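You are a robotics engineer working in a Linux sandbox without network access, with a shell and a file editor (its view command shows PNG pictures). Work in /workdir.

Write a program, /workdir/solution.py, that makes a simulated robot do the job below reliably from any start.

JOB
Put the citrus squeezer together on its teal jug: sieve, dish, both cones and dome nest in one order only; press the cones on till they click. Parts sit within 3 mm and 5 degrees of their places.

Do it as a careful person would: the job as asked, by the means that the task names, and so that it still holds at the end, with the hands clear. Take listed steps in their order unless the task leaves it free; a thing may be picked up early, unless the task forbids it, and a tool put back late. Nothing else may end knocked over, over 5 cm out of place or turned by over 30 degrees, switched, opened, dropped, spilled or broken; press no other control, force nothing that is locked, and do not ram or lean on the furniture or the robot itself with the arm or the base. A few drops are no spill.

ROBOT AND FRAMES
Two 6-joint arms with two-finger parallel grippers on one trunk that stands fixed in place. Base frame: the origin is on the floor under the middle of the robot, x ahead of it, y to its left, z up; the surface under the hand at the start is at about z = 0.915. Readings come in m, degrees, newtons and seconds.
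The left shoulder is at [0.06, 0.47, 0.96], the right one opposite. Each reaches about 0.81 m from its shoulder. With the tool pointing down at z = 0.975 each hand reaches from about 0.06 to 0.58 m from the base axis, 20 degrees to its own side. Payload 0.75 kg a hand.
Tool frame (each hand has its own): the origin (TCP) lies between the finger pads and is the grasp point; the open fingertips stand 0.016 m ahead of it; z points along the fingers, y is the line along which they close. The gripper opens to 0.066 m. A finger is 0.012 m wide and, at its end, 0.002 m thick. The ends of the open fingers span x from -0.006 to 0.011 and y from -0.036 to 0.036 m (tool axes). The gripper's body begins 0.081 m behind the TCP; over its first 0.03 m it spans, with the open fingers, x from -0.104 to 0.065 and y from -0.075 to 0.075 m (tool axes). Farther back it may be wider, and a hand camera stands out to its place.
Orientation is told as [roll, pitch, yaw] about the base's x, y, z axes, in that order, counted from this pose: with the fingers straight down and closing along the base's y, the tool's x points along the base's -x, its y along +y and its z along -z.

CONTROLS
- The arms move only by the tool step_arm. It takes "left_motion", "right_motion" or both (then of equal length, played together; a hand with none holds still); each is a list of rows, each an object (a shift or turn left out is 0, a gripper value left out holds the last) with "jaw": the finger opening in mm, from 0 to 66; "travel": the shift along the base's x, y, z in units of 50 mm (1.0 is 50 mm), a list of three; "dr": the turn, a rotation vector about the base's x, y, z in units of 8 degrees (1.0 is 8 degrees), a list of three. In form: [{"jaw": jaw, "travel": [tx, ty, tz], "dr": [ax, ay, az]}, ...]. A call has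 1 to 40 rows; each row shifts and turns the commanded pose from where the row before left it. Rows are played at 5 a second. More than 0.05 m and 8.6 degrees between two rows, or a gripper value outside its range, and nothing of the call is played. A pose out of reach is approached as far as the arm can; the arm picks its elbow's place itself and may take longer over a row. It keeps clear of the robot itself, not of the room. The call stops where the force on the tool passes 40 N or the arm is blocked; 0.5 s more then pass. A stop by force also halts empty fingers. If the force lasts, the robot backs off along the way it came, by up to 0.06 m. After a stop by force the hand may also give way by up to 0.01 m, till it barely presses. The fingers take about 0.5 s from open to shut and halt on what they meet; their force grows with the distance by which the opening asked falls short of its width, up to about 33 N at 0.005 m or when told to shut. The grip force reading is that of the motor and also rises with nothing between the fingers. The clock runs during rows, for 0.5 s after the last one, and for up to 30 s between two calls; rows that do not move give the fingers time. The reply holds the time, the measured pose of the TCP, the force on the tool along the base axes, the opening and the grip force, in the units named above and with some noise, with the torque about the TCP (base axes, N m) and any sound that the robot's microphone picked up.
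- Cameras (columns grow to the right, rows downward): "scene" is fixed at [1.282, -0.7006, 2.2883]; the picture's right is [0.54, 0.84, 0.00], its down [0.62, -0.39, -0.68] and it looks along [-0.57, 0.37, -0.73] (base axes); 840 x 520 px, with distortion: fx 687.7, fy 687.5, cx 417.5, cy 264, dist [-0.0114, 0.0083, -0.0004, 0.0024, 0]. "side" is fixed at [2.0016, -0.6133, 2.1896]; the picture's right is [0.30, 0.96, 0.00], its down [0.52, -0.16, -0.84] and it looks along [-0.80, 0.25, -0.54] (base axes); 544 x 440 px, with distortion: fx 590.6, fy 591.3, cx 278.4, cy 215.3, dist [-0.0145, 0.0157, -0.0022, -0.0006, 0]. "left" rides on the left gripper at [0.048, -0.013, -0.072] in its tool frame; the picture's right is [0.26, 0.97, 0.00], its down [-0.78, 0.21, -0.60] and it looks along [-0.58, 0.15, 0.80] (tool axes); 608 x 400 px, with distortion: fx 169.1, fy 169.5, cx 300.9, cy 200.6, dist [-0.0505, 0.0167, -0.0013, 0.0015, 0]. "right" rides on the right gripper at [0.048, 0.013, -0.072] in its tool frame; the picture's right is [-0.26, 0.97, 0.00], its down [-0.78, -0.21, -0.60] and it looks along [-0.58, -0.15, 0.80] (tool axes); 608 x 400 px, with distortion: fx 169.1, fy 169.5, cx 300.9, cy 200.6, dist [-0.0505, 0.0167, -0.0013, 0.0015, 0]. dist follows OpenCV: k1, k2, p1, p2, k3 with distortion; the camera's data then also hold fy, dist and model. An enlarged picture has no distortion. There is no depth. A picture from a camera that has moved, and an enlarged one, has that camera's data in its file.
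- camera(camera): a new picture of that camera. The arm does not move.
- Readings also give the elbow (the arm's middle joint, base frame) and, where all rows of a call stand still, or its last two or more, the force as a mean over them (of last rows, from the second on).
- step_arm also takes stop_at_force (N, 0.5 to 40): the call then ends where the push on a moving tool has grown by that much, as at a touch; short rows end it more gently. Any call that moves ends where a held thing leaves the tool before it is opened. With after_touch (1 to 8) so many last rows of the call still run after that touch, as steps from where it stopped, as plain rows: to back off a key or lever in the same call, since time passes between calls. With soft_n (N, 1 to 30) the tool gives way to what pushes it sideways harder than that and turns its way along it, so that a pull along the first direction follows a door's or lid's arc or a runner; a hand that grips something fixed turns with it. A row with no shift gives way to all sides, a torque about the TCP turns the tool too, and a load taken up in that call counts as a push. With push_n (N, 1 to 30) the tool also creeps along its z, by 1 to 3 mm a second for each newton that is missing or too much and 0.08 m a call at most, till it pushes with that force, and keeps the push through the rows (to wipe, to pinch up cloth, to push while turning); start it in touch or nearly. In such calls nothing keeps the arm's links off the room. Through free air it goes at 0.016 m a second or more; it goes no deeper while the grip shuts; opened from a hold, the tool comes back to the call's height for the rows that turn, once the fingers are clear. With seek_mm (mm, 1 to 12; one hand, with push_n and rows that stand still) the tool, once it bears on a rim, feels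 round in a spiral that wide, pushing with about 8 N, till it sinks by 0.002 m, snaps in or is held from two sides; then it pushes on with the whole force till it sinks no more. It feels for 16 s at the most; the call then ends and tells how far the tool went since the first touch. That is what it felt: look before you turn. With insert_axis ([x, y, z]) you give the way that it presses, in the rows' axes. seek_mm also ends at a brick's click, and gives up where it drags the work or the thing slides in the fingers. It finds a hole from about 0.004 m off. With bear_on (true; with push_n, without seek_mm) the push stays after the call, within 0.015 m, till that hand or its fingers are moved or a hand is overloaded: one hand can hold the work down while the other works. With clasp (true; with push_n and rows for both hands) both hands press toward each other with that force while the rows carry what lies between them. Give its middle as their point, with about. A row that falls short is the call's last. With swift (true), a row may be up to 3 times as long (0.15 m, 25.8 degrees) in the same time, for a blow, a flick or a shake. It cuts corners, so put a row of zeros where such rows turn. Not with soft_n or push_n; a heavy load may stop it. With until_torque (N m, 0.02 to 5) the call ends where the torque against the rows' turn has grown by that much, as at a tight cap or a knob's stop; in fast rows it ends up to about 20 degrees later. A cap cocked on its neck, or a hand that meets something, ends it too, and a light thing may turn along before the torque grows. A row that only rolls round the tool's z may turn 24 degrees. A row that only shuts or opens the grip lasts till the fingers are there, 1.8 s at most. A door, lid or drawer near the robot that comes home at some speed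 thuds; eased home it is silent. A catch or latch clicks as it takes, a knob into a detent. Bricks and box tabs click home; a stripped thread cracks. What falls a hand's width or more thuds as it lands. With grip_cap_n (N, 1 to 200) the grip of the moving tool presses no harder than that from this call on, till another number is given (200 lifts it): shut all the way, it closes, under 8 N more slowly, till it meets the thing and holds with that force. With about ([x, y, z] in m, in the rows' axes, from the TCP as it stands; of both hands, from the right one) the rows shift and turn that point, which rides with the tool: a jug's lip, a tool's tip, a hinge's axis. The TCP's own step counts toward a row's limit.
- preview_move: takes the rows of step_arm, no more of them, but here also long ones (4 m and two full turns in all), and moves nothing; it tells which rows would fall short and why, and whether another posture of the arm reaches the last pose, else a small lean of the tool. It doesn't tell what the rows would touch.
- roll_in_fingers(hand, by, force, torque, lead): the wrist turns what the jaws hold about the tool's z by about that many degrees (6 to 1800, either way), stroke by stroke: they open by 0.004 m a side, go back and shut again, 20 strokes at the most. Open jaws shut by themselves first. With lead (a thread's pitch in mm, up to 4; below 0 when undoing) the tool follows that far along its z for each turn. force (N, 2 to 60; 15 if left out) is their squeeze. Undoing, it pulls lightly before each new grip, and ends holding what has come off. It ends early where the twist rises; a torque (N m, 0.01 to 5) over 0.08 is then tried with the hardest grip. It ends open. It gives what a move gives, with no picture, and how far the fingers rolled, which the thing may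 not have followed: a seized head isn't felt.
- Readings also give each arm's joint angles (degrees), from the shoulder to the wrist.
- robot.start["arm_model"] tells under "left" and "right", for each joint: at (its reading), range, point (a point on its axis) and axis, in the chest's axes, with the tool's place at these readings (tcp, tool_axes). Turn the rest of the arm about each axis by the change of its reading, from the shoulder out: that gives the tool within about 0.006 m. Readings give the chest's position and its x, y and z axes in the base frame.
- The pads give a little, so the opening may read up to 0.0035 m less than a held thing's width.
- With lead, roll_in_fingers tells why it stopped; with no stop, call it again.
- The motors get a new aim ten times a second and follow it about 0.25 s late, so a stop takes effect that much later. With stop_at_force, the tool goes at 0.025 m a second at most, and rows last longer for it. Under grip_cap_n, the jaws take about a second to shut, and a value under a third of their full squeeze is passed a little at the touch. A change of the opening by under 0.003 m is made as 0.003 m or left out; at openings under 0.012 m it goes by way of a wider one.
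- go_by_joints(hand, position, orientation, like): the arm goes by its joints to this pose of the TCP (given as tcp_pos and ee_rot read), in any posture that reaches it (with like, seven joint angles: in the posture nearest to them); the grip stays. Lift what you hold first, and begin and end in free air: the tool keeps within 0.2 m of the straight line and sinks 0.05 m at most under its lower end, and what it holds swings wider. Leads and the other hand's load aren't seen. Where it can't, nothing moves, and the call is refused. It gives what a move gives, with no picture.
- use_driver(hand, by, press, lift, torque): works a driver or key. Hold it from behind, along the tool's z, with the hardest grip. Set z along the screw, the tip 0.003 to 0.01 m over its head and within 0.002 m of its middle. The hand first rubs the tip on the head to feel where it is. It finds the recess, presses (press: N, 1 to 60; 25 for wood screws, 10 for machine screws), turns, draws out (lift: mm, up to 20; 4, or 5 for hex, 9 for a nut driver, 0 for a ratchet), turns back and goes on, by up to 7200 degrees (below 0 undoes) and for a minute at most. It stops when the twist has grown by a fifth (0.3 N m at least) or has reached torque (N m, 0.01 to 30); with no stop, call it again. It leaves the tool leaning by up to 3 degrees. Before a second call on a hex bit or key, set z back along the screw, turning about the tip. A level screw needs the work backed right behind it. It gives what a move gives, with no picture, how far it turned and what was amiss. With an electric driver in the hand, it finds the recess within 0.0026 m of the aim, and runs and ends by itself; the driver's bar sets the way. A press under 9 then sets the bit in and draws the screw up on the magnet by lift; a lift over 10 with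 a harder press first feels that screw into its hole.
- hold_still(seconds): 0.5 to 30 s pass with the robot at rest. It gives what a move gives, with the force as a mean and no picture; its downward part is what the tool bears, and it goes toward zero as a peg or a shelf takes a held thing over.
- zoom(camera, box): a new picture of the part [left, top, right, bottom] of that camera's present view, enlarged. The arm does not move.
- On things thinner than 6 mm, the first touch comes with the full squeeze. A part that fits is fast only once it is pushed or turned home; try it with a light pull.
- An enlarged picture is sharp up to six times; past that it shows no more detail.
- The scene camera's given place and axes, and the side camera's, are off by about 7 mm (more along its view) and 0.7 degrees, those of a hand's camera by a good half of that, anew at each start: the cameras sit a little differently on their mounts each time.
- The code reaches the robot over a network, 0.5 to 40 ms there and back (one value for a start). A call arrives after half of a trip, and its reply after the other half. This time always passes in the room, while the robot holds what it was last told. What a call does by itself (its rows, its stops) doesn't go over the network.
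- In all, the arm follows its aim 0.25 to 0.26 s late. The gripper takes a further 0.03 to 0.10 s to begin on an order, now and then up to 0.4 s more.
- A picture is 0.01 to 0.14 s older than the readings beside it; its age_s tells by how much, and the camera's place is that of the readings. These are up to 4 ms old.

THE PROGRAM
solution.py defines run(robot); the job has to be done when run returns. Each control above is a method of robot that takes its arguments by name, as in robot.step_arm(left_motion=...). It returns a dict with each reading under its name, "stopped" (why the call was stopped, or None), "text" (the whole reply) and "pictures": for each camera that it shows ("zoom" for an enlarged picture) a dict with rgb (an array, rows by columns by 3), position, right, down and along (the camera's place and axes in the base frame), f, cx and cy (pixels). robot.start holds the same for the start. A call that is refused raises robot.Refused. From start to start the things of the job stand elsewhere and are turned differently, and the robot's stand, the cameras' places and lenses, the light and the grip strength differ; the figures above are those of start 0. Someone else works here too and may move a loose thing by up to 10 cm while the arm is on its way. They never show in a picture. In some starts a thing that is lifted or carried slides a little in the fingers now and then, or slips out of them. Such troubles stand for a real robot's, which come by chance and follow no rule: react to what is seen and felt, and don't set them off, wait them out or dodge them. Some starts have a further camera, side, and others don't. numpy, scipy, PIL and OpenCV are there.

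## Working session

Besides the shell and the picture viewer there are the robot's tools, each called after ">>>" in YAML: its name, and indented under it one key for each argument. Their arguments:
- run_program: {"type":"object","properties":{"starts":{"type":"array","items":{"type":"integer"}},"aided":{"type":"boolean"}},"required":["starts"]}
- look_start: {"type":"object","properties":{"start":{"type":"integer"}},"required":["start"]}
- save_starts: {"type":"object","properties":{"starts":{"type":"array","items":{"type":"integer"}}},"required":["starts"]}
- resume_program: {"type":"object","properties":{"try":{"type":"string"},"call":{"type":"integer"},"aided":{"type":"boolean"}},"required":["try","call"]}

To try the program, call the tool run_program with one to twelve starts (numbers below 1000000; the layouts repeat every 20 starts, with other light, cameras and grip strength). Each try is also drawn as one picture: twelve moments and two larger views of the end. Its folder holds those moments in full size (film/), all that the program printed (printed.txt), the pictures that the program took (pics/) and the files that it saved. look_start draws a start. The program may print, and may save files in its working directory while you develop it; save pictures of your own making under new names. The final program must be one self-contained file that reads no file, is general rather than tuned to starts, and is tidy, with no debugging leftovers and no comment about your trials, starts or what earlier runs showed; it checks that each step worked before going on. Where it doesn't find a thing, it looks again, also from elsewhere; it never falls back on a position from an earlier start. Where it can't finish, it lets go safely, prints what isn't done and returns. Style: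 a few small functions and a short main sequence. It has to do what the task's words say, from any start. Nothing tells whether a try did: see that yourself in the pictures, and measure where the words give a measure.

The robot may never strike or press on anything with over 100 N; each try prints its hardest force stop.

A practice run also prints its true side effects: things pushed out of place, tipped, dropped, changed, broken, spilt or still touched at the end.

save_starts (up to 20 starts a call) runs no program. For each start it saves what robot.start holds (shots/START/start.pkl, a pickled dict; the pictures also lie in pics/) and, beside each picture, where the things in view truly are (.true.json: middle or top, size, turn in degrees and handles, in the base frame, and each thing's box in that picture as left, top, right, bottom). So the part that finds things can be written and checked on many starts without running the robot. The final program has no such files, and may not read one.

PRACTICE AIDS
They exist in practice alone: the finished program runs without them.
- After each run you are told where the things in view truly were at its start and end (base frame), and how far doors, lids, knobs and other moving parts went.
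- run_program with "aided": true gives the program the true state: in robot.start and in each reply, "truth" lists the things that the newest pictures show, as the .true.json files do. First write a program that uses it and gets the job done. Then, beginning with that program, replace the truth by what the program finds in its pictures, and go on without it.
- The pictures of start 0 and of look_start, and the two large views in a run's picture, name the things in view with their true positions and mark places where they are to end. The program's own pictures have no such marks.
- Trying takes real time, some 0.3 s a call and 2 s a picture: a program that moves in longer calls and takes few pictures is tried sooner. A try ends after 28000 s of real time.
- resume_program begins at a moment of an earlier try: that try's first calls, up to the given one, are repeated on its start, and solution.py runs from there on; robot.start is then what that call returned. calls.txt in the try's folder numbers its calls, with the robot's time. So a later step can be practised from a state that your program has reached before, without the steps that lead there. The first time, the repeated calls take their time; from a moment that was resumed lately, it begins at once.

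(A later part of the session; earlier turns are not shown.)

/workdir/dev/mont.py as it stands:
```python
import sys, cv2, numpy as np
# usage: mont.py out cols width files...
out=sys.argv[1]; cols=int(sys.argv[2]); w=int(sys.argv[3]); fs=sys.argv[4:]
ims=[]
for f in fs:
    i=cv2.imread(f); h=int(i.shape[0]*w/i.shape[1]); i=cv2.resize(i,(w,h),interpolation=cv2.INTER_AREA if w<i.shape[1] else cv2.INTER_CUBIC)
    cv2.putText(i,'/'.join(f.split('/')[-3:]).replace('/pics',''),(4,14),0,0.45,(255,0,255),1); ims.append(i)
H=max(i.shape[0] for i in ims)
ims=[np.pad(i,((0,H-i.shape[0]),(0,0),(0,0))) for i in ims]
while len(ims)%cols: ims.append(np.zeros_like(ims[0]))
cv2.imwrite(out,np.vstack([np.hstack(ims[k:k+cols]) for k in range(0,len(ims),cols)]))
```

```bash
cd /workdir; cut -c1-250 runs/003_start8/printed.txt; ls runs/003_start8/pics; tail -12 runs/003_start8/calls.txt | cut -c1-200; python3 dev/mont.py dev/a.png 2 840 $(ls runs/003_start8/pics/*.png | grep -v /000_)
```

```text
{'squeezer': array([ 0.486, -0.069,  0.938]), 'pulp': array([ 0.448, -0.249,  0.925]), 'pip': array([0.456, 0.083, 0.929]), 'clear': array([ 0.342, -0.051,  0.946]), 'lime': array([ 0.31 , -0.171,  0.932]), 'lemon': array([0.361, 0.12 , 0.94 ]), 'jui
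cmd [ 0.448 -0.249  1.045] err [-5.7 -2.9  2.9] [ 0.5  0.9 -0.3] F [-9.7, -5.1, -3.3] None [] 2.4 1.7
clock: 2.4
left_tcp_pos: [0.2828, 0.0666, 1.136]
left_ee_rot: [0.7, 0.3, 0.0]
left_contact_force: [-6.1, 10.3, -8.7]
left_moment: [-0.2, -0.19, 0.04]
left_gripper_width: 0.066
left_gripper_force: 0.1
left_joint angles: [61.1, 29.9, 0.0, 31.1, 0.0, 119.8, 61.0]
left_elbow: [0.157, 0.294, 1.19]
right_tcp_pos: [0.4423, -0.2519, 1.0479]
right_ee_rot: [0.9, 0.5, 29.4]
right_contact_force: [-9.7, -5.1, -3.3]
right_moment: [-0.1, 0.31, -0.04]
right_gripper_width: 0.066
right_gripper_force: 0.0
right_joint angles: [29.3, 16.5, 0.0, 70.3, 0.9, 93.7, -0.1]
right_elbow: [0.1842, -0.4, 1.231]
right joints allow a turn about the tool's z of: [170.0, -170.0]
chest position: [-0.0, 0.0, 0.96]
chest axes: [[1.0, 0.0, 0.0], [0.0, 1.0, 0.0], [0.0, 0.0, 1.0]]
dict_keys(['stopped', 'text', 'clock', 'left_tcp_pos', 'left_ee_rot', 'left_contact_force', 'left_moment', 'left_gripper_width', 'left_gripper_force', 'left_joint angles', 'left_elbow', 'right_tcp_pos', 'right_ee_rot', 'right_contact_force', 'right_m
cmd [ 0.448 -0.249  1.045] err [-4.6 -3.7  2.4] [ 0.6  0.8 -0.2] F [-9.3, -3.9, -2.9] None [] 3.2 0.7
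cmd [ 0.448 -0.249  1.045] err [-4.5 -3.7  2.4] [ 0.6  0.8 -0.2] F [-8.9, -3.9, -1.6] None [] 3.9 0.6
cmd [ 0.448 -0.249  1.045] err [-4.3 -3.7  2.5] [ 0.6  0.8 -0.3] F [-8.4, -4.7, -2.9] None [] 4.7 0.6
cmd [ 0.449 -0.249  1.045] err [-3.8 -2.7  1.5] [ 0.6  0.7 -0.3] F [-11.1, -6.0, -3.6] None [] 5.4 0.6
cmd [ 0.45  -0.249  1.045] err [-2.6 -1.4  2.3] [ 0.8  0.4 -0.3] F [-11.0, -6.8, -5.3] None [] 6.2 1.6
cmd [ 0.451 -0.249  1.045] err [-2.8 -1.8  1.8] [ 0.6  0.5 -0.3] F [-11.9, -6.4, -5.8] None [] 6.9 0.6
cmd [ 0.452 -0.249  1.045] err [-3.6 -1.8  1.9] [ 0.6  0.5 -0.3] F [-10.2, -5.9, -5.0] None [] 7.7 0.6
cmd [ 0.453 -0.249  1.045] err [-2.6 -1.7  1.6] [ 0.7  0.4 -0.2] F [-11.2, -6.1, -6.2] None [] 8.4 0.7
cmd [ 0.452 -0.249  1.045] err [-1.2 -1.6  1.9] [ 0.7  0.4 -0.3] F [-7.2, -3.7, -3.9] None [] 9.2 0.7
cmd [ 0.451 -0.249  1.045] err [-0.2 -1.6  1.9] [ 0.7  0.4 -0.3] F [3.7, 1.9, 4.1] None [] 9.9 0.6
cmd [ 0.45  -0.249  1.045] err [-0.1 -2.   0.2] [ 0.5  0.7 -0.3] F [4.4, 2.8, 3.5] None [] 10.7 0.6
cmd [ 0.449 -0.249  1.045] err [ 0.5 -2.2 -0.4] [ 0.6  0.8 -0.3] F [6.2, 2.8, 4.4] None [] 11.4 1.4
cmd [ 0.448 -0.249  1.045] err [ 0.7 -2.6 -2. ] [ 0.4  1.1 -0.3] F [7.3, 3.6, 4.4] None [] 12.1 0.8
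cmd [ 0.448 -0.248  1.045] err [ 0.3 -2.7 -2. ] [ 0.4  1.1 -0.1] F [2.0, 1.0, 2.9] None [] 12.9 0.7
cmd [ 0.448 -0.247  1.045] err [ 0.3 -3.6 -2. ] [ 0.4  1.1 -0.1] F [2.3, 0.4, 2.0] None [] 13.6 0.6
cmd [ 0.448 -0.246  1.045] err [-0.5 -3.4 -1.9] [ 0.3  1.  -0.1] F [-1.7, -1.6, -0.6] None [] 14.4 0.6
cmd [ 0.448 -0.245  1.045] err [-1.2 -2.7 -1.9] [ 0.3  1.  -0.1] F [-4.0, -2.6, -2.7] None [] 15.1 0.6
cmd [ 0.448 -0.244  1.045] err [-1.7 -3.  -1.8] [ 0.4  0.9 -0.1] F [-4.1, -2.9, -1.0] None [] 15.9 0.6
cmd [ 0.448 -0.245  1.045] err [-1.7 -1.9 -1.7] [ 0.4  0.9 -0.1] F [-2.7, -1.3, -0.8] None [] 16.6 1.7
cmd [ 0.448 -0.246  1.045] err [-1.6 -1.  -1.7] [ 0.4  0.9 -0.1] F [0.2, 1.8, 0.9] None [] 17.4 0.6
cmd [ 0.448 -0.247  1.045] err [-0.9 -1.  -1.9] [ 0.4  0.9 -0.2] F [3.8, 2.1, 2.2] None [] 18.1 0.7
cmd [ 0.448 -0.248  1.045] err [-0.4 -0.9 -1.8] [ 0.4  0.9 -0.2] F [5.0, 2.6, 2.3] None [] 18.9 0.6
cmd [ 0.448 -0.249  1.045] err [-0.5 -0.9 -2.8] [ 0.3  1.1 -0.2] F [7.2, 4.6, 4.9] None [] 19.6 0.6
cmd [ 0.448 -0.249  1.046] err [-0.5 -1.  -3.9] [ 0.3  1.1 -0.2] F [1.9, 1.9, 1.7] None [] 20.4 0.6
cmd [ 0.448 -0.249  1.047] err [-0.5 -1.1 -4.8] [ 0.3  1.1 -0.2] F [-2.1, 0.3, -1.9] None [] 21.1 0.6
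cmd [ 0.448 -0.249  1.048] err [-0.8 -1.2 -5.7] [ 0.3  1.2 -0.3] F [-4.7, -2.8, -4.4] None [] 21.9 1.4
cmd [ 0.448 -0.249  1.049] err [-1.2 -1.2 -6.2] [ 0.2  1.3 -0.3] F [-4.9, -3.4, -5.3] None [] 22.6 0.6
cmd [ 0.448 -0.249  1.05 ] err [-0.8 -1.1 -5.5] [ 0.3  1.1 -0.3] F [-4.4, -3.6, -4.9] None [] 23.4 0.6
cmd [ 0.448 -0.249  1.049] err [-0.7 -1.1 -4.3] [ 0.3  1.1 -0.3] F [2.2, 1.4, 1.0] None [] 24.1 0.6
cmd [ 0.448 -0.249  1.048] err [-0.7 -1.1 -3.3] [ 0.3  1.1 -0.3] F [2.1, 2.1, 0.9] None [] 24.9 0.5
cmd [ 0.448 -0.249  1.047] err [-0.7 -1.2 -2.4] [ 0.3  1.1 -0.3] F [5.8, 3.4, 4.2] None [] 25.6 0.6
cmd [ 0.448 -0.249  1.046] err [-0.4 -1.  -1.5] [ 0.4  1.  -0.3] F [6.2, 3.4, 4.5] None [] 26.4 0.6
cmd [ 0.448 -0.249  1.045] err [-0.9 -1.3 -2.9] [ 0.3  1.2 -0.3] F [7.9, 4.5, 5.2] None [] 27.1 1.7
cmd [ 0.448 -0.249  0.985] err [-0.9 -1.3  3.5] [ 0.6  0.6 -0.3] F [3.3, 1.3, 3.5] None [] 28.1 0.7
cmd [ 0.448 -0.249  0.985] err [-1.3 -1.6 -8.4] [-0.3  2.2  0.3] F [9.6, 7.0, 0.3] None [] 29.3 1.3
cmd [ 0.448 -0.249  0.985] err [-1.7 -1.9 -8.8] [0.1 2.  0.3] F [10.5, 5.6, 0.1] None [] 30.3 1.1
cmd [ 0.486 -0.069  1.018] err [-0.5 -5.3 -2. ] [0.4 0.9 0.1] F [-11.1, -10.7, -5.0] None [] 32.4 1.9
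{'stopped': None, 'text': 'right hand would fall short: row 1 (row 1: the arm is stretched; short by 0.074 m and 0.0 degrees; no clear posture reaches the last pose from here)', 'right hand would fall short': 'row 1 (row 1: the arm is stretched; shor
000_left.json
000_left.png
000_right.json
000_right.png
000_scene.json
000_scene.png
000_side.json
000_side.png
002_right.json
002_right.png
042_right.json
042_right.png
043_zoom.json
043_zoom.png
045_right.json
045_right.png
047_right.json
047_right.png
048_zoom.json
048_zoom.png
049_zoom.json
049_zoom.png
050_zoom.json
050_zoom.png
053_right.json
053_right.png
054_zoom.json
054_zoom.png
38 28.1 s zoom
39 29.3 s step_arm
40 29.3 s camera
41 30.3 s step_arm
42 30.3 s camera
43 30.4 s zoom
44 30.4 s zoom
45 30.4 s zoom
46 32.4 s step_arm
47 32.5 s camera
48 32.5 s zoom
49 32.5 s preview_move
```

View /workdir/dev/a.png

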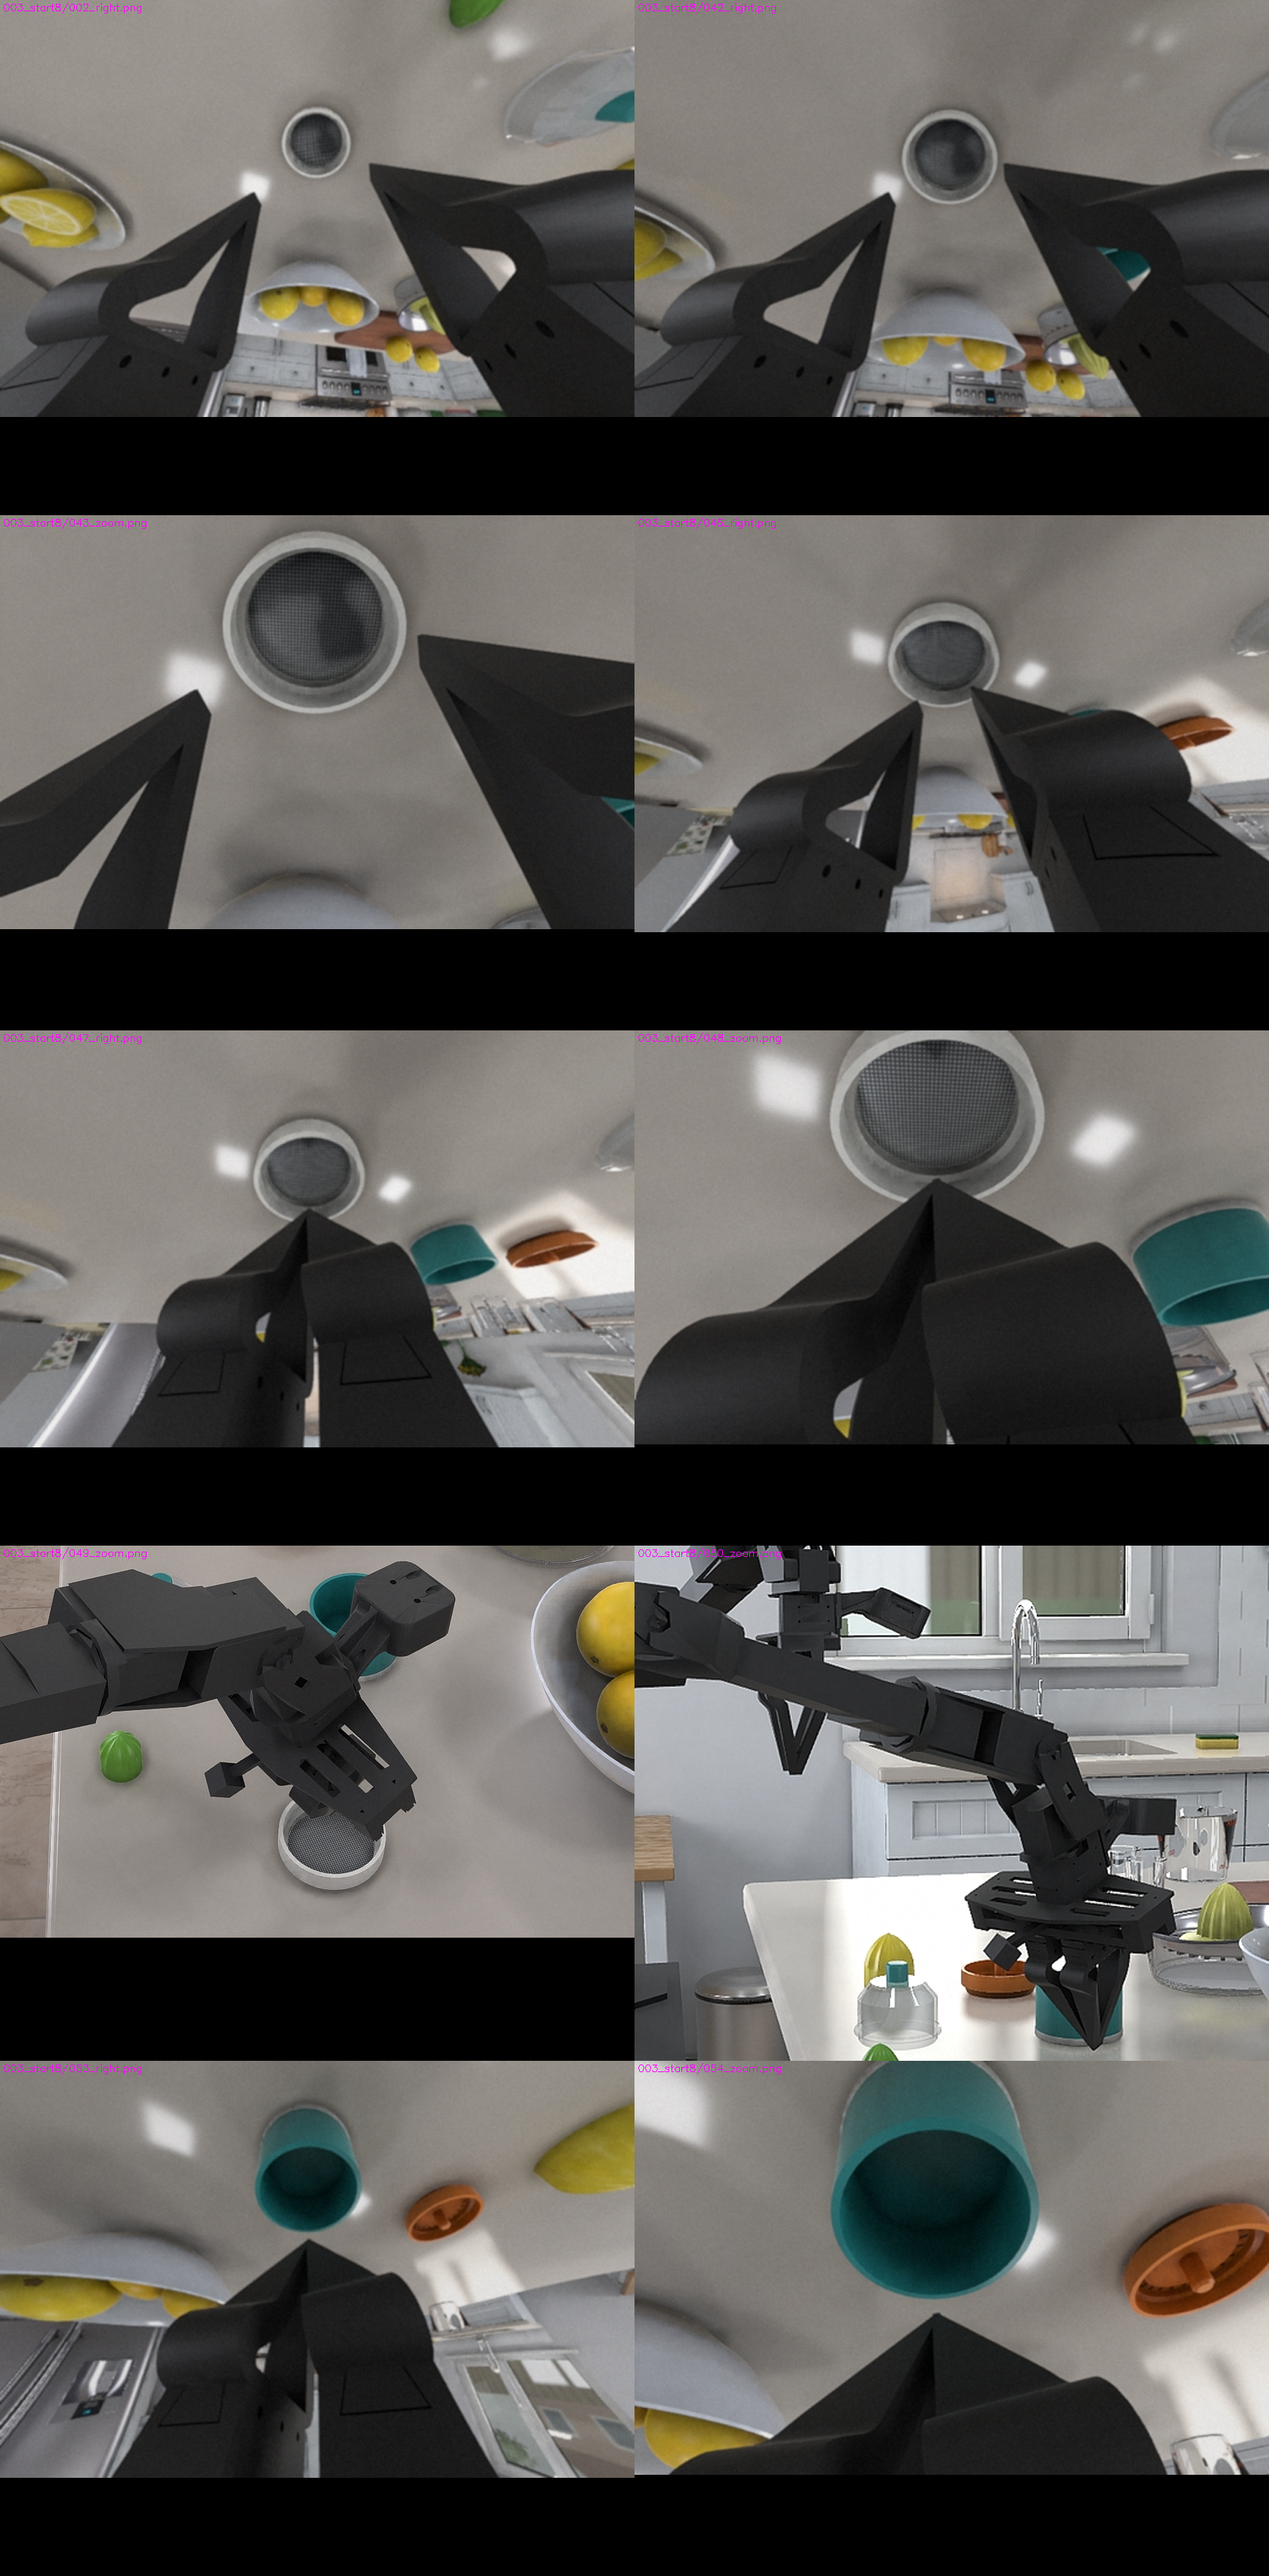

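```bash
cd /workdir; cat > dev/rec.py <<'E'
import pickle, time
class Rec:
    """dev-only wrapper that logs every call"""
    def __init__(s, robot):
        s._r=robot; s.start=robot.start; s.Refused=robot.Refused; s.log=[('start',{},robot.start)]
    def __getattr__(s,name):
        f=getattr(s._r,name)
        def g(**k):
            r=f(**k); s.log.append((name,k,r)); return r
        return g
    def note(s,**k): s.log.append(('note',k,{}))
    def save(s): pickle.dump(s.log,open('log.pkl','wb'))
E
cat dev/rec.py > solution.py; cat >> solution.py <<'E'
import numpy as np, cv2
from scipy.spatial.transform import Rotation as Rot
R0=np.diag([-1.,1,-1])
def pose(r,h):
    return np.array(r[h+'_tcp_pos']), Rot.from_euler('xyz',r[h+'_ee_rot'],degrees=True).as_matrix()@R0
def ori(az,t):
    return Rot.from_euler('yz',[-t,az],degrees=True).as_matrix()@R0
def run(robot):
    robot=Rec(robot)
    s=robot.start
    N={'teal squeezer jug':'jug','white pulp sieve':'sieve','orange pip dish':'dish','clear dome':'dome','green lime cone':'lime','yellow lemon cone':'lemon'}
    T={N[t['name']]:np.array(t['centre']) for t in s['truth'] if t['name'] in N}
    cmd={h:list(pose(s,h)) for h in('left','right')}
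    def go(h,p,R,jaw=None,step=0.04):
        c=cmd[h]
        dp=np.array(p)-c[0]; dr=Rot.from_matrix(R@c[1].T).as_rotvec(degrees=True)
        n=int(max(1,np.ceil(np.linalg.norm(dp)/step),np.ceil(np.linalg.norm(dr)/7)))
        rows=[{'travel':list(dp/n/0.05),'dr':list(dr/n/8)} for _ in range(n)]+[{},{}]
        if jaw is not None: rows[0]['jaw']=jaw
        r=robot.step_arm(**{h+'_motion':rows})
        c[0]=np.array(p,float); c[1]=R
        q,Q=pose(r,h)
        print(h,'cmd',np.round(p,4),'err',np.round((q-p)*1000,1),np.round(Rot.from_matrix(Q@R.T).as_rotvec(degrees=True),1),'F',r[h+'_contact_force'],r['stopped'],r[h+'_gripper_width'])
        return r
    park={'left':np.array([0.3,0.45,1.15]),'right':np.array([0.3,-0.45,1.15])}
    for h in park: go(h,park[h],ori(0,0))
    for h,sg in(('left',1),('right',-1)):
        for jaw in (66,40,16,66):
            go(h,park[h]+[0.1,0,-0.05],ori(0,0),jaw)
            robot.note(kind='tips',hand=h,jaw=jaw)
            robot.zoom(camera=h,box=[200,120,400,252])
        p=np.array([0.38,0.17*sg,1.15])
        go(h,p,ori(-25*sg,0)); robot.note(kind='survey',hand=h); robot.camera(camera=h)
        for n,c in T.items():
            if c[1]*sg<0: continue
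            az=np.degrees(np.arctan2(c[1]-0.47*sg,c[0]-0.06)); rad=np.hypot(c[1]-0.47*sg,c[0]-0.06)
            top=2*c[2]-0.915
            t0=max(0,(rad-0.53)*300)
            go(h,[c[0],c[1],1.06],ori(az,t0))
            for t,dz in((t0,0.07),(t0,0.03),(max(t0,30),0.04)):
                r=go(h,[c[0],c[1],top+dz],ori(az,t))
                cam=robot.camera(camera=h)['pictures'][h] if 0 else None
                q,Q=pose(r,h)
                cp=q+Q@[0.048,-0.013*sg,-0.072]
                ax=np.array([[0.26*sg,0.97,0],[-0.78,0.21*sg,-0.6],[-0.58,0.15*sg,0.8]])@Q.T
                d=ax@(c-cp); u=300.9+169*d[0]/d[2]; v=200.6+169*d[1]/d[2]
                v=max(v,90)
                robot.note(kind='part',hand=h,name=n,centre=c)
                robot.zoom(camera=h,box=[int(u-137),int(v-90),int(u+137),int(v+90)])
            go(h,[c[0],c[1],1.06],ori(az,t))
        go(h,park[h],ori(0,0))
    robot.save()
E
```

```text
(no output)
```

>>> run_program:
  starts: [8,12,5,10]
  aided: true

```text
start 8: the program ran to its end; ended at 75 s after 72 calls; force stops 0; side effects: none; picture: runs/004_start8/film.png
truly, at the start (base frame, m): teal squeezer jug middle [0.486, -0.069, 0.938], turned 107.0 degrees; white pulp sieve middle [0.448, -0.249, 0.925], turned -74.0 degrees; orange pip dish middle [0.456, 0.083, 0.929], turned -43.0 degrees; clear dome middle [0.342, -0.051, 0.946], turned -140.0 degrees; green lime cone middle [0.31, -0.171, 0.932], turned -72.0 degrees; yellow lemon cone middle [0.361, 0.12, 0.94], turned 115.0 degrees; juicer reamer middle [0.667, 0.073, 0.978], turned -100.0 degrees; lemon middle [0.671, -0.12, 0.98], turned -48.0 degrees; juicer bowl middle [0.666, 0.073, 0.938], turned -100.0 degrees
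truly, at the end (base frame, m): teal squeezer jug middle [0.569, -0.09, 0.938], turned 106.0 degrees; white pulp sieve middle [0.448, -0.249, 0.925], turned -74.0 degrees; orange pip dish middle [0.456, 0.083, 0.929], turned -43.0 degrees; clear dome middle [0.342, -0.051, 0.946], turned -140.0 degrees; green lime cone middle [0.31, -0.171, 0.932], turned -72.0 degrees; yellow lemon cone middle [0.361, 0.12, 0.94], turned 115.0 degrees; lemon flesh middle [0.633, -0.548, 0.958], slid to 0.0 (shut 0.0, open 0.02); lemon half middle [0.633, -0.548, 0.94], turned -90.0 degrees; shot glass middle [0.66, 0.371, 0.953], turned -70.0 degrees; measuring cup middle [0.661, 0.578, 0.958], turned 68.0 degrees; lemon plate middle [0.65, -0.595, 0.925], turned -90.0 degrees; shot glass middle [0.665, 0.3, 0.953], turned -70.0 degrees
truly, parts that move: lemon flesh slides from 0 (shut) to 20 (open) mm: 0 at the start, 0 to 0 on the way, 0 at the end
0.4 -0.1] F [-7.8, 0.2, -3.3] None 0.04
right cmd [ 0.4  -0.45  1.1 ] err [-2.   0.1  5.9] [ 1.   0.4 -0.1] F [-8.0, -0.9, -4.5] None 0.0161
right cmd [ 0.4  -0.45  1.1 ] err [-1.8  0.1  6. ] [ 1.   0.4 -0.1] F [-4.1, -0.4, -1.7] None 0.066
right cmd [ 0.38 -0.17  1.15] err [-1.6 -0.7  4.9] [ 0.7  0.2 -0.2] F [-11.6, -11.6, -11.7] None 0.066
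right cmd [ 0.486 -0.069  1.06 ] err [-3.1 -2.  -0.8] [ 0.1  1.1 -0. ] F [-12.2, -11.0, -4.9] None 0.066
right cmd [ 0.486 -0.069  1.031] err [ -1.1  -0.1 -21.5] [-1.   2.4 -0. ] F [18.2, 16.7, 5.9] None 0.066
right cmd [ 0.486 -0.069  0.991] err [ -2.3  -1.4 -21.7] [-1.   2.4 -0.1] F [16.8, 15.4, 3.6] None 0.066
right cmd [ 0.486 -0.069  1.001] err [ -1.5  -0.3 -19.8] [-0.9  2.3  0.4] F [12.5, 11.7, 2.2] None 0.066
right cmd [ 0.486 -0.069  1.06 ] err [ -0.5   0.4 -22.2] [-0.9  2.3  0.5] F [0.0, -0.7, -5.4] None 0.066
right cmd [ 0.448 -0.249  1.06 ] err [ 2.4  2.8 -9.6] [ 0.2  1.9 -0.3] F [11.6, 7.9, 2.2] None 0.066
right cmd [ 0.448 -0.249  1.005] err [ -2.   -0.5 -10.2] [-0.1  2.4 -0.4] F [11.7, 6.6, 2.5] None 0.066
right cmd [ 0.448 -0.249  0.965] err [-1.9 -0.8  0.1] [ 0.6  1.2 -0.4] F [5.2, 3.6, 3.8] None 0.066
right cmd [ 0.448 -0.249  0.975] err [-1.2 -1.8 -7.1] [-0.1  2.   0.4] F [9.5, 6.2, 0.5] None 0.066
right cmd [ 0.448 -0.249  1.06 ] err [ -0.8  -1.6 -10.2] [-0.1  2.3  0.6] F [0.9, 0.0, -6.8] None 0.066
right cmd [ 0.342 -0.051  1.06 ] err [ 0.9 -1.7 -0.2] [ 0.4  1.1 -0.5] F [-11.6, -16.4, -9.5] None 0.066
right cmd [ 0.342 -0.051  1.047] err [ 1.7 -0.4 -9.8] [-0.6  1.8 -0.3] F [8.6, 11.8, 6.8] None 0.066
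right cmd [ 0.342 -0.051  1.007] err [  0.3  -1.7 -15.6] [-1.3  2.2 -0.3] F [10.8, 16.4, 3.4] None 0.066
right cmd [ 0.342 -0.051  1.017] err [ -0.3  -1.  -11.5] [-1.2  2.1  0.2] F [7.9, 10.8, 2.1] None 0.066
right cmd [ 0.342 -0.051  1.06 ] err [ -0.6  -0.9 -16.8] [-1.3  2.2  0.3] F [0.0, 1.9, -6.8] None 0.066
right cmd [ 0.31  -0.171  1.06 ] err [-0.7  1.2 -6.9] [-0.4  1.8  0.1] F [0.7, 2.1, -4.5] None 0.066
right cmd [ 0.31  -0.171  1.019] err [-1.  -1.  -1.9] [-0.3  1.7  0.1] F [6.4, 7.3, 2.8] None 0.066
right cmd [ 0.31  -0.171  0.979] err [-2.2 -2.3  5.3] [ 0.6  1.  -0. ] F [0.1, -1.0, 2.7] None 0.066
right cmd [ 0.31  -0.171  0.989] err [-0.9 -2.1 -3.9] [-0.5  1.7  0.6] F [5.6, 8.1, 1.9] None 0.066
right cmd [ 0.31  -0.171  1.06 ] err [-1.6 -2.  -8.7] [-0.6  1.8  0.7] F [1.7, 1.1, -6.7] None 0.066
right cmd [ 0.3  -0.45  1.15] err [-1.   0.1  5.2] [ 1.3 -0.1  0. ] F [-6.8, -0.1, -8.0] None 0.066

start 12: the program ran to its end; ended at 75 s after 72 calls; force stops 0; side effects: none; picture: runs/004_start12/film.png
truly, at the start (base frame, m): teal squeezer jug middle [0.332, 0.098, 0.938], turned 108.0 degrees; white pulp sieve middle [0.495, -0.152, 0.925], turned 83.0 degrees; orange pip dish middle [0.441, -0.003, 0.929], turned 52.0 degrees; clear dome middle [0.494, 0.211, 0.946], turned -100.0 degrees; green lime cone middle [0.415, -0.148, 0.932], turned -147.0 degrees; yellow lemon cone middle [0.424, 0.313, 0.94], turned 77.0 degrees; lemon middle [0.671, -0.019, 0.98], turned -48.0 degrees; lemon middle [0.678, -0.077, 0.955], turned -73.0 degrees; lemon bowl middle [0.682, -0.076, 0.957], turned -77.0 degrees; lemon middle [0.695, -0.13, 0.978], turned -80.0 degrees
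truly, at the end (base frame, m): teal squeezer jug middle [0.332, 0.098, 0.938], turned 108.0 degrees; white pulp sieve middle [0.495, -0.152, 0.925], turned 83.0 degrees; orange pip dish middle [0.441, -0.003, 0.929], turned 52.0 degrees; clear dome middle [0.494, 0.211, 0.946], turned -100.0 degrees; green lime cone middle [0.415, -0.148, 0.932], turned -147.0 degrees; yellow lemon cone middle [0.424, 0.313, 0.94], turned 77.0 degrees; lemon flesh middle [0.633, -0.448, 0.958], slid to 0.0 (shut 0.0, open 0.02); lemon half middle [0.633, -0.448, 0.94], turned -90.0 degrees; shot glass middle [0.66, 0.471, 0.953], turned -70.0 degrees; shot glass middle [0.665, 0.4, 0.953], turned -70.0 degrees; lemon plate middle [0.65, -0.495, 0.925], turned -90.0 degrees
truly, parts that move: lemon flesh slides from 0 (shut) to 20 (open) mm: 0 at the start, 0 to 0 on the way, 0 at the end
[-1.7  0.8 -1.4] [-0.4  1.3 -0.3] F [7.6, -5.1, 4.3] None 0.066
left cmd [0.424 0.313 1.005] err [-0.9  1.1 -4.4] [-0.2  1.9 -0.7] F [10.5, -4.9, 2.1] None 0.066
left cmd [0.424 0.313 1.06 ] err [-1.7  1.2 -8.6] [-0.   2.3 -0.9] F [0.6, -1.2, -8.0] None 0.066
left cmd [0.3  0.45 1.15] err [1.  0.3 0.3] [-1.   1.5 -0.3] F [0.4, -1.0, -6.4] None 0.066
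right cmd [ 0.4  -0.45  1.1 ] err [-4.3 -3.   7.1] [ 0.8  0.5 -0.2] F [-9.2, -0.1, -6.5] None 0.066
right cmd [ 0.4  -0.45  1.1 ] err [-3.8 -4.1  7.2] [ 0.9  0.3 -0.3] F [-8.3, -0.4, -4.2] None 0.04
right cmd [ 0.4  -0.45  1.1 ] err [-3.  -3.9  7.3] [1.  0.2 0.1] F [-6.3, 0.2, -2.8] None 0.016
right cmd [ 0.4  -0.45  1.1 ] err [-2.9 -3.9  7.3] [1.1 0.2 0.1] F [-1.5, 0.2, -2.9] None 0.066
right cmd [ 0.38 -0.17  1.15] err [ 0.2 -3.8  4.2] [0.5 0.5 0.1] F [-14.3, -13.7, -13.6] None 0.066
right cmd [ 0.495 -0.152  1.06 ] err [-8.5 -1.2  4.1] [ 0.6  1.1 -0.6] F [-6.6, -4.5, -2.2] None 0.066
right cmd [ 0.495 -0.152  1.005] err [ -5.7  -0.4 -14.8] [-0.6  2.9 -0.4] F [20.2, 15.1, 6.0] None 0.066
right cmd [ 0.495 -0.152  0.965] err [ -6.6  -3.4 -12.5] [-0.4  2.5 -0.4] F [18.1, 13.7, 3.2] None 0.066
right cmd [ 0.495 -0.152  0.975] err [ -7.1  -4.4 -12.6] [-0.5  2.3  0.2] F [13.5, 8.1, -0.2] None 0.066
right cmd [ 0.495 -0.152  1.06 ] err [ -4.2  -1.5 -17.5] [-0.8  2.5  0.3] F [0.1, -0.6, -7.1] None 0.066
right cmd [ 0.441 -0.003  1.06 ] err [-6.5 -3.1  0.5] [ 0.2  1.3 -0.1] F [-13.7, -18.0, -10.1] None 0.066
right cmd [ 0.441 -0.003  1.013] err [ -5.1  -1.8 -22. ] [-1.5  2.7 -0.2] F [14.9, 19.8, 4.8] None 0.066
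right cmd [ 0.441 -0.003  0.973] err [ -7.   -4.8 -18.4] [-1.4  2.5 -0.1] F [13.7, 17.1, 2.1] None 0.066
right cmd [ 0.441 -0.003  0.983] err [ -6.2  -4.5 -18.7] [-1.5  2.6 -0.1] F [12.0, 15.4, 1.7] None 0.066
right cmd [ 0.441 -0.003  1.06 ] err [ -5.4  -2.9 -16.5] [-1.1  2.3  0.1] F [-2.3, -3.6, -7.8] None 0.066
right cmd [ 0.415 -0.148  1.06 ] err [ -3.4  -1.5 -12.4] [-0.4  2.2 -0.4] F [4.6, 5.2, -2.0] None 0.066
right cmd [ 0.415 -0.148  1.019] err [-5.1 -3.2 -8.6] [-0.6  2.4 -0.4] F [13.7, 12.8, 4.6] None 0.066
right cmd [ 0.415 -0.148  0.979] err [-5.  -3.3 -4.2] [-0.2  2.1 -0.6] F [10.4, 9.9, 3.0] None 0.066
right cmd [ 0.415 -0.148  0.989] err [-7.2 -4.7 -6.9] [-0.6  2.2  0.2] F [9.4, 8.7, 0.7] None 0.066
right cmd [ 0.415 -0.148  1.06 ] err [-7.3 -1.8 -9.5] [-0.8  2.5  0.1] F [2.0, -0.2, -6.2] None 0.066
right cmd [ 0.3  -0.45  1.15] err [-5.1 -4.4 -0.5] [ 1.4  1.4 -0.2] F [1.7, 0.9, -5.8] None 0.066

start 5: the program ran to its end; ended at 76 s after 72 calls; force stops 0; side effects: none; picture: runs/004_start5/film.png
truly, at the start (base frame, m): teal squeezer jug middle [0.333, -0.159, 0.938], turned -19.0 degrees; white pulp sieve middle [0.458, -0.11, 0.925], turned 114.0 degrees; orange pip dish middle [0.486, 0.1, 0.929], turned -47.0 degrees; clear dome middle [0.337, -0.024, 0.946], turned -101.0 degrees; green lime cone middle [0.455, 0.211, 0.932], turned -177.0 degrees; yellow lemon cone middle [0.384, 0.08, 0.94], turned -115.0 degrees; juicer reamer middle [0.667, 0.073, 0.978], turned -100.0 degrees; lemon middle [0.671, -0.12, 0.98], turned -48.0 degrees; juicer bowl middle [0.666, 0.073, 0.938], turned -100.0 degrees
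truly, at the end (base frame, m): teal squeezer jug middle [0.333, -0.159, 0.938], turned -19.0 degrees; white pulp sieve middle [0.461, -0.107, 0.925], turned 116.0 degrees; orange pip dish middle [0.486, 0.1, 0.929], turned -47.0 degrees; clear dome middle [0.337, -0.024, 0.946], turned -101.0 degrees; green lime cone middle [0.455, 0.211, 0.932], turned -177.0 degrees; yellow lemon cone middle [0.384, 0.08, 0.94], turned -115.0 degrees; lemon flesh middle [0.633, -0.548, 0.958], slid to 0.0 (shut 0.0, open 0.02); lemon half middle [0.633, -0.548, 0.94], turned -90.0 degrees; shot glass middle [0.66, 0.371, 0.953], turned -70.0 degrees; measuring cup middle [0.661, 0.578, 0.958], turned 68.0 degrees; lemon plate middle [0.65, -0.595, 0.925], turned -90.0 degrees; shot glass middle [0.665, 0.3, 0.953], turned -70.0 degrees
truly, parts that move: lemon flesh slides from 0 (shut) to 20 (open) mm: 0 at the start, 0 to 0 on the way, 0 at the end
 [11.9, -14.1, 3.1] None 0.0659
left cmd [0.384 0.08  1.005] err [  0.    1.4 -10.8] [ 0.9  2.2 -0.3] F [8.7, -10.7, 2.1] None 0.0659
left cmd [0.384 0.08  1.06 ] err [ -0.9   1.3 -16.5] [ 1.2  2.4 -0.5] F [0.2, 0.9, -6.1] None 0.0659
left cmd [0.3  0.45 1.15] err [ 2.1  1.5 -0.5] [-0.9  1.2  0. ] F [0.3, -0.7, -6.6] None 0.0659
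right cmd [ 0.4  -0.45  1.1 ] err [-4.6 -2.7  3.7] [ 1.   0.4 -0.1] F [-10.2, 1.0, -7.0] None 0.0659
right cmd [ 0.4  -0.45  1.1 ] err [-3.7 -3.3  4. ] [ 1.   0.1 -0.2] F [-7.4, 1.3, -4.5] None 0.04
right cmd [ 0.4  -0.45  1.1 ] err [-3.4 -3.4  3.9] [ 0.9  0.1 -0.2] F [-9.7, -0.3, -6.9] None 0.0159
right cmd [ 0.4  -0.45  1.1 ] err [-2.8 -3.7  3.8] [ 0.9  0.1 -0.2] F [-9.6, -1.4, -6.8] None 0.0659
right cmd [ 0.38 -0.17  1.15] err [ 1.2 -0.3  1.9] [ 0.5  0.4 -0.1] F [-13.9, -13.4, -15.1] None 0.0659
right cmd [ 0.333 -0.159  1.06 ] err [ 3.4  0.7 -9.6] [-0.8  2.  -0.3] F [11.1, 12.6, 5.4] None 0.0659
right cmd [ 0.333 -0.159  1.031] err [ 1.8  0.4 -9.2] [-0.8  2.  -0.3] F [9.7, 11.8, 3.7] None 0.0659
right cmd [ 0.333 -0.159  0.991] err [ 0.3 -1.5 -4.4] [-0.3  1.6 -0.3] F [7.3, 7.4, 3.3] None 0.0659
right cmd [ 0.333 -0.159  1.001] err [-0.6 -0.5 -5.5] [-0.5  1.7  0.3] F [7.6, 9.5, 1.6] None 0.0659
right cmd [ 0.333 -0.159  1.06 ] err [ -1.1  -0.1 -12.8] [-0.9  2.   0.6] F [-0.2, 0.7, -7.3] None 0.0659
right cmd [ 0.458 -0.11   1.06 ] err [-5.4 -0.2  0.6] [0.9 0.7 0.4] F [-10.8, -7.9, -3.5] None 0.0659
right cmd [ 0.458 -0.11   1.005] err [ -3.5   0.1 -19.6] [-0.5  2.1  0.1] F [18.7, 17.0, 4.9] None 0.0659
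right cmd [ 0.458 -0.11   0.965] err [ -4.2  -1.2 -13.9] [-0.1  1.7 -0. ] F [15.5, 14.1, 5.8] None 0.0659
right cmd [ 0.458 -0.11   0.975] err [ -3.5  -1.7 -15.7] [-0.4  1.9  0.5] F [9.8, 9.3, -1.0] None 0.0659
right cmd [ 0.458 -0.11   1.06 ] err [ -2.6  -0.1 -21.1] [-0.9  2.3  0.8] F [-1.8, 0.0, -6.9] None 0.0659
right cmd [ 0.337 -0.024  1.06 ] err [ 0.5 -3.1 -0.4] [ 0.5  0.8 -0.1] F [-11.0, -18.7, -9.2] None 0.0659
right cmd [ 0.337 -0.024  1.047] err [  1.9  -0.3 -20.6] [-1.2  1.9 -0.2] F [15.3, 24.1, 8.4] None 0.0659
right cmd [ 0.337 -0.024  1.007] err [ -1.   -2.7 -19.7] [-1.3  2.  -0.3] F [10.3, 16.4, 2.0] None 0.0659
right cmd [ 0.337 -0.024  1.017] err [ -2.2  -1.5 -15.8] [-0.9  1.7  0.7] F [9.4, 13.7, 2.3] None 0.0659
right cmd [ 0.337 -0.024  1.06 ] err [ -2.8  -1.7 -21.6] [-1.4  1.8  1. ] F [0.3, 0.1, -6.9] None 0.0659
right cmd [ 0.3  -0.45  1.15] err [-2.   2.1 -1.6] [1.  0.8 0.3] F [-0.6, -0.1, -6.3] None 0.0659

start 10: the program ran to its end; ended at 73 s after 72 calls; force stops 0; side effects: none; picture: runs/004_start10/film.png
truly, at the start (base frame, m): teal squeezer jug middle [0.369, -0.154, 0.938], turned -75.0 degrees; white pulp sieve middle [0.486, -0.226, 0.925], turned 161.0 degrees; orange pip dish middle [0.465, 0.103, 0.929], turned 149.0 degrees; clear dome middle [0.331, 0.001, 0.946], turned -69.0 degrees; green lime cone middle [0.464, -0.112, 0.932], turned 165.0 degrees; yellow lemon cone middle [0.518, -0.022, 0.94], turned -22.0 degrees; lemon middle [0.671, -0.219, 0.98], turned -48.0 degrees; juicer reamer middle [0.667, -0.027, 0.978], turned -100.0 degrees; juicer bowl middle [0.666, -0.027, 0.938], turned -100.0 degrees; lemon middle [0.678, -0.277, 0.955], turned -73.0 degrees; shot glass middle [0.665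, 0.2, 0.953], turned -70.0 degrees; lemon bowl middle [0.682, -0.276, 0.957], turned -77.0 degrees
truly, at the end (base frame, m): teal squeezer jug middle [0.369, -0.154, 0.938], turned -75.0 degrees; white pulp sieve middle [0.486, -0.226, 0.925], turned 161.0 degrees; orange pip dish middle [0.541, 0.067, 0.929], turned 148.0 degrees; clear dome middle [0.331, 0.001, 0.946], turned -69.0 degrees; green lime cone middle [0.464, -0.112, 0.932], turned 165.0 degrees; yellow lemon cone middle [0.518, -0.022, 0.94], turned -22.0 degrees; measuring cup middle [0.661, 0.478, 0.958], turned 68.0 degrees; lemon flesh middle [0.633, -0.648, 0.958], slid to 0.0 (shut 0.0, open 0.02); lemon half middle [0.633, -0.648, 0.94], turned -90.0 degrees; lemon middle [0.695, -0.33, 0.978], turned -80.0 degrees
truly, parts that move: lemon flesh slides from 0 (shut) to 20 (open) mm: 0 at the start, 0 to 0 on the way, 0 at the end
6, 0.2, -3.4] None 0.04
right cmd [ 0.4  -0.45  1.1 ] err [ 1.5 -1.1 -1.4] [ 0.7  0.3 -0.3] F [-8.9, 0.8, -6.6] None 0.0161
right cmd [ 0.4  -0.45  1.1 ] err [ 1.7 -1.  -1.3] [ 0.7  0.3 -0.1] F [-3.2, 0.3, -1.3] None 0.066
right cmd [ 0.38 -0.17  1.15] err [ 0.9 -1.2 -0.8] [ 0.2  0.3 -0. ] F [-12.0, -12.3, -12.2] None 0.066
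right cmd [ 0.369 -0.154  1.06 ] err [  1.6   0.6 -12.1] [-0.7  1.7 -0.5] F [11.7, 11.0, 5.6] None 0.066
right cmd [ 0.369 -0.154  1.031] err [  0.1  -0.5 -11.4] [-0.8  1.8 -0.4] F [10.1, 10.7, 4.3] None 0.066
right cmd [ 0.369 -0.154  0.991] err [-0.2 -1.1 -6.7] [-0.2  1.3 -0.1] F [7.7, 8.0, 4.1] None 0.066
right cmd [ 0.369 -0.154  1.001] err [-1.5 -1.5 -9.1] [-1.1  1.8  0.4] F [8.1, 8.7, 2.4] None 0.066
right cmd [ 0.369 -0.154  1.06 ] err [ -0.6  -1.4 -13.8] [-1.1  1.8  0.5] F [0.4, 1.0, -6.0] None 0.066
right cmd [ 0.486 -0.226  1.06 ] err [-2.4 -1.6 -0.9] [0.5 0.5 0.1] F [-15.6, -9.6, -8.2] None 0.066
right cmd [ 0.486 -0.226  1.005] err [ -0.9  -0.3 -13.8] [-0.3  2.  -0.2] F [15.4, 8.2, 4.5] None 0.066
right cmd [ 0.486 -0.226  0.965] err [ -2.5  -1.4 -11.4] [-0.3  1.9 -0.2] F [12.9, 7.4, 1.8] None 0.066
right cmd [ 0.486 -0.226  0.975] err [ -2.2  -1.4 -12.6] [-0.2  2.2  0.5] F [7.8, 5.4, -0.8] None 0.066
right cmd [ 0.486 -0.226  1.06 ] err [ -3.1   1.3 -16.2] [-0.4  2.2  0.4] F [-0.1, -0.5, -6.7] None 0.066
right cmd [ 0.464 -0.112  1.06 ] err [-1.4 -2.4 -4.3] [ 0.4  0.6 -0. ] F [-9.9, -9.0, -4.6] None 0.066
right cmd [ 0.464 -0.112  1.019] err [ -0.2   0.2 -21.6] [-0.7  2.1 -0.2] F [18.2, 16.8, 6.1] None 0.066
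right cmd [ 0.464 -0.112  0.979] err [ -2.3  -1.2 -20.8] [-0.8  2.1 -0.3] F [17.8, 15.4, 3.8] None 0.066
right cmd [ 0.464 -0.112  0.989] err [ -2.5  -0.6 -17.4] [-0.9  2.   0.5] F [10.3, 9.0, 0.2] None 0.066
right cmd [ 0.464 -0.112  1.06 ] err [ -3.2  -0.5 -22.3] [-1.1  2.1  0.4] F [-1.0, -1.0, -6.4] None 0.066
right cmd [ 0.518 -0.022  1.06 ] err [-3.2 -1.3 -1.5] [-0.1  0.8  0.4] F [-15.3, -17.3, -8.8] None 0.066
right cmd [ 0.518 -0.022  1.035] err [ -1.5   0.3 -23. ] [-1.5  2.2  0.2] F [18.2, 18.3, 5.4] None 0.066
right cmd [ 0.518 -0.022  0.995] err [ -1.7  -0.3 -23.7] [-1.4  2.1  0.3] F [15.3, 16.2, 2.3] None 0.066
right cmd [ 0.518 -0.022  1.005] err [ -2.9  -0.6 -27.5] [-1.5  2.4  0.4] F [-1.2, -1.2, -5.4] None 0.066
right cmd [ 0.518 -0.022  1.06 ] err [-3.2 -0.8 -2.8] [0.1 0.8 0.5] F [-17.4, -16.3, -8.5] None 0.066
right cmd [ 0.3  -0.45  1.15] err [2.9 2.5 1.9] [ 0.8  0.5 -0. ] F [3.8, 0.8, -0.5] None 0.066
```

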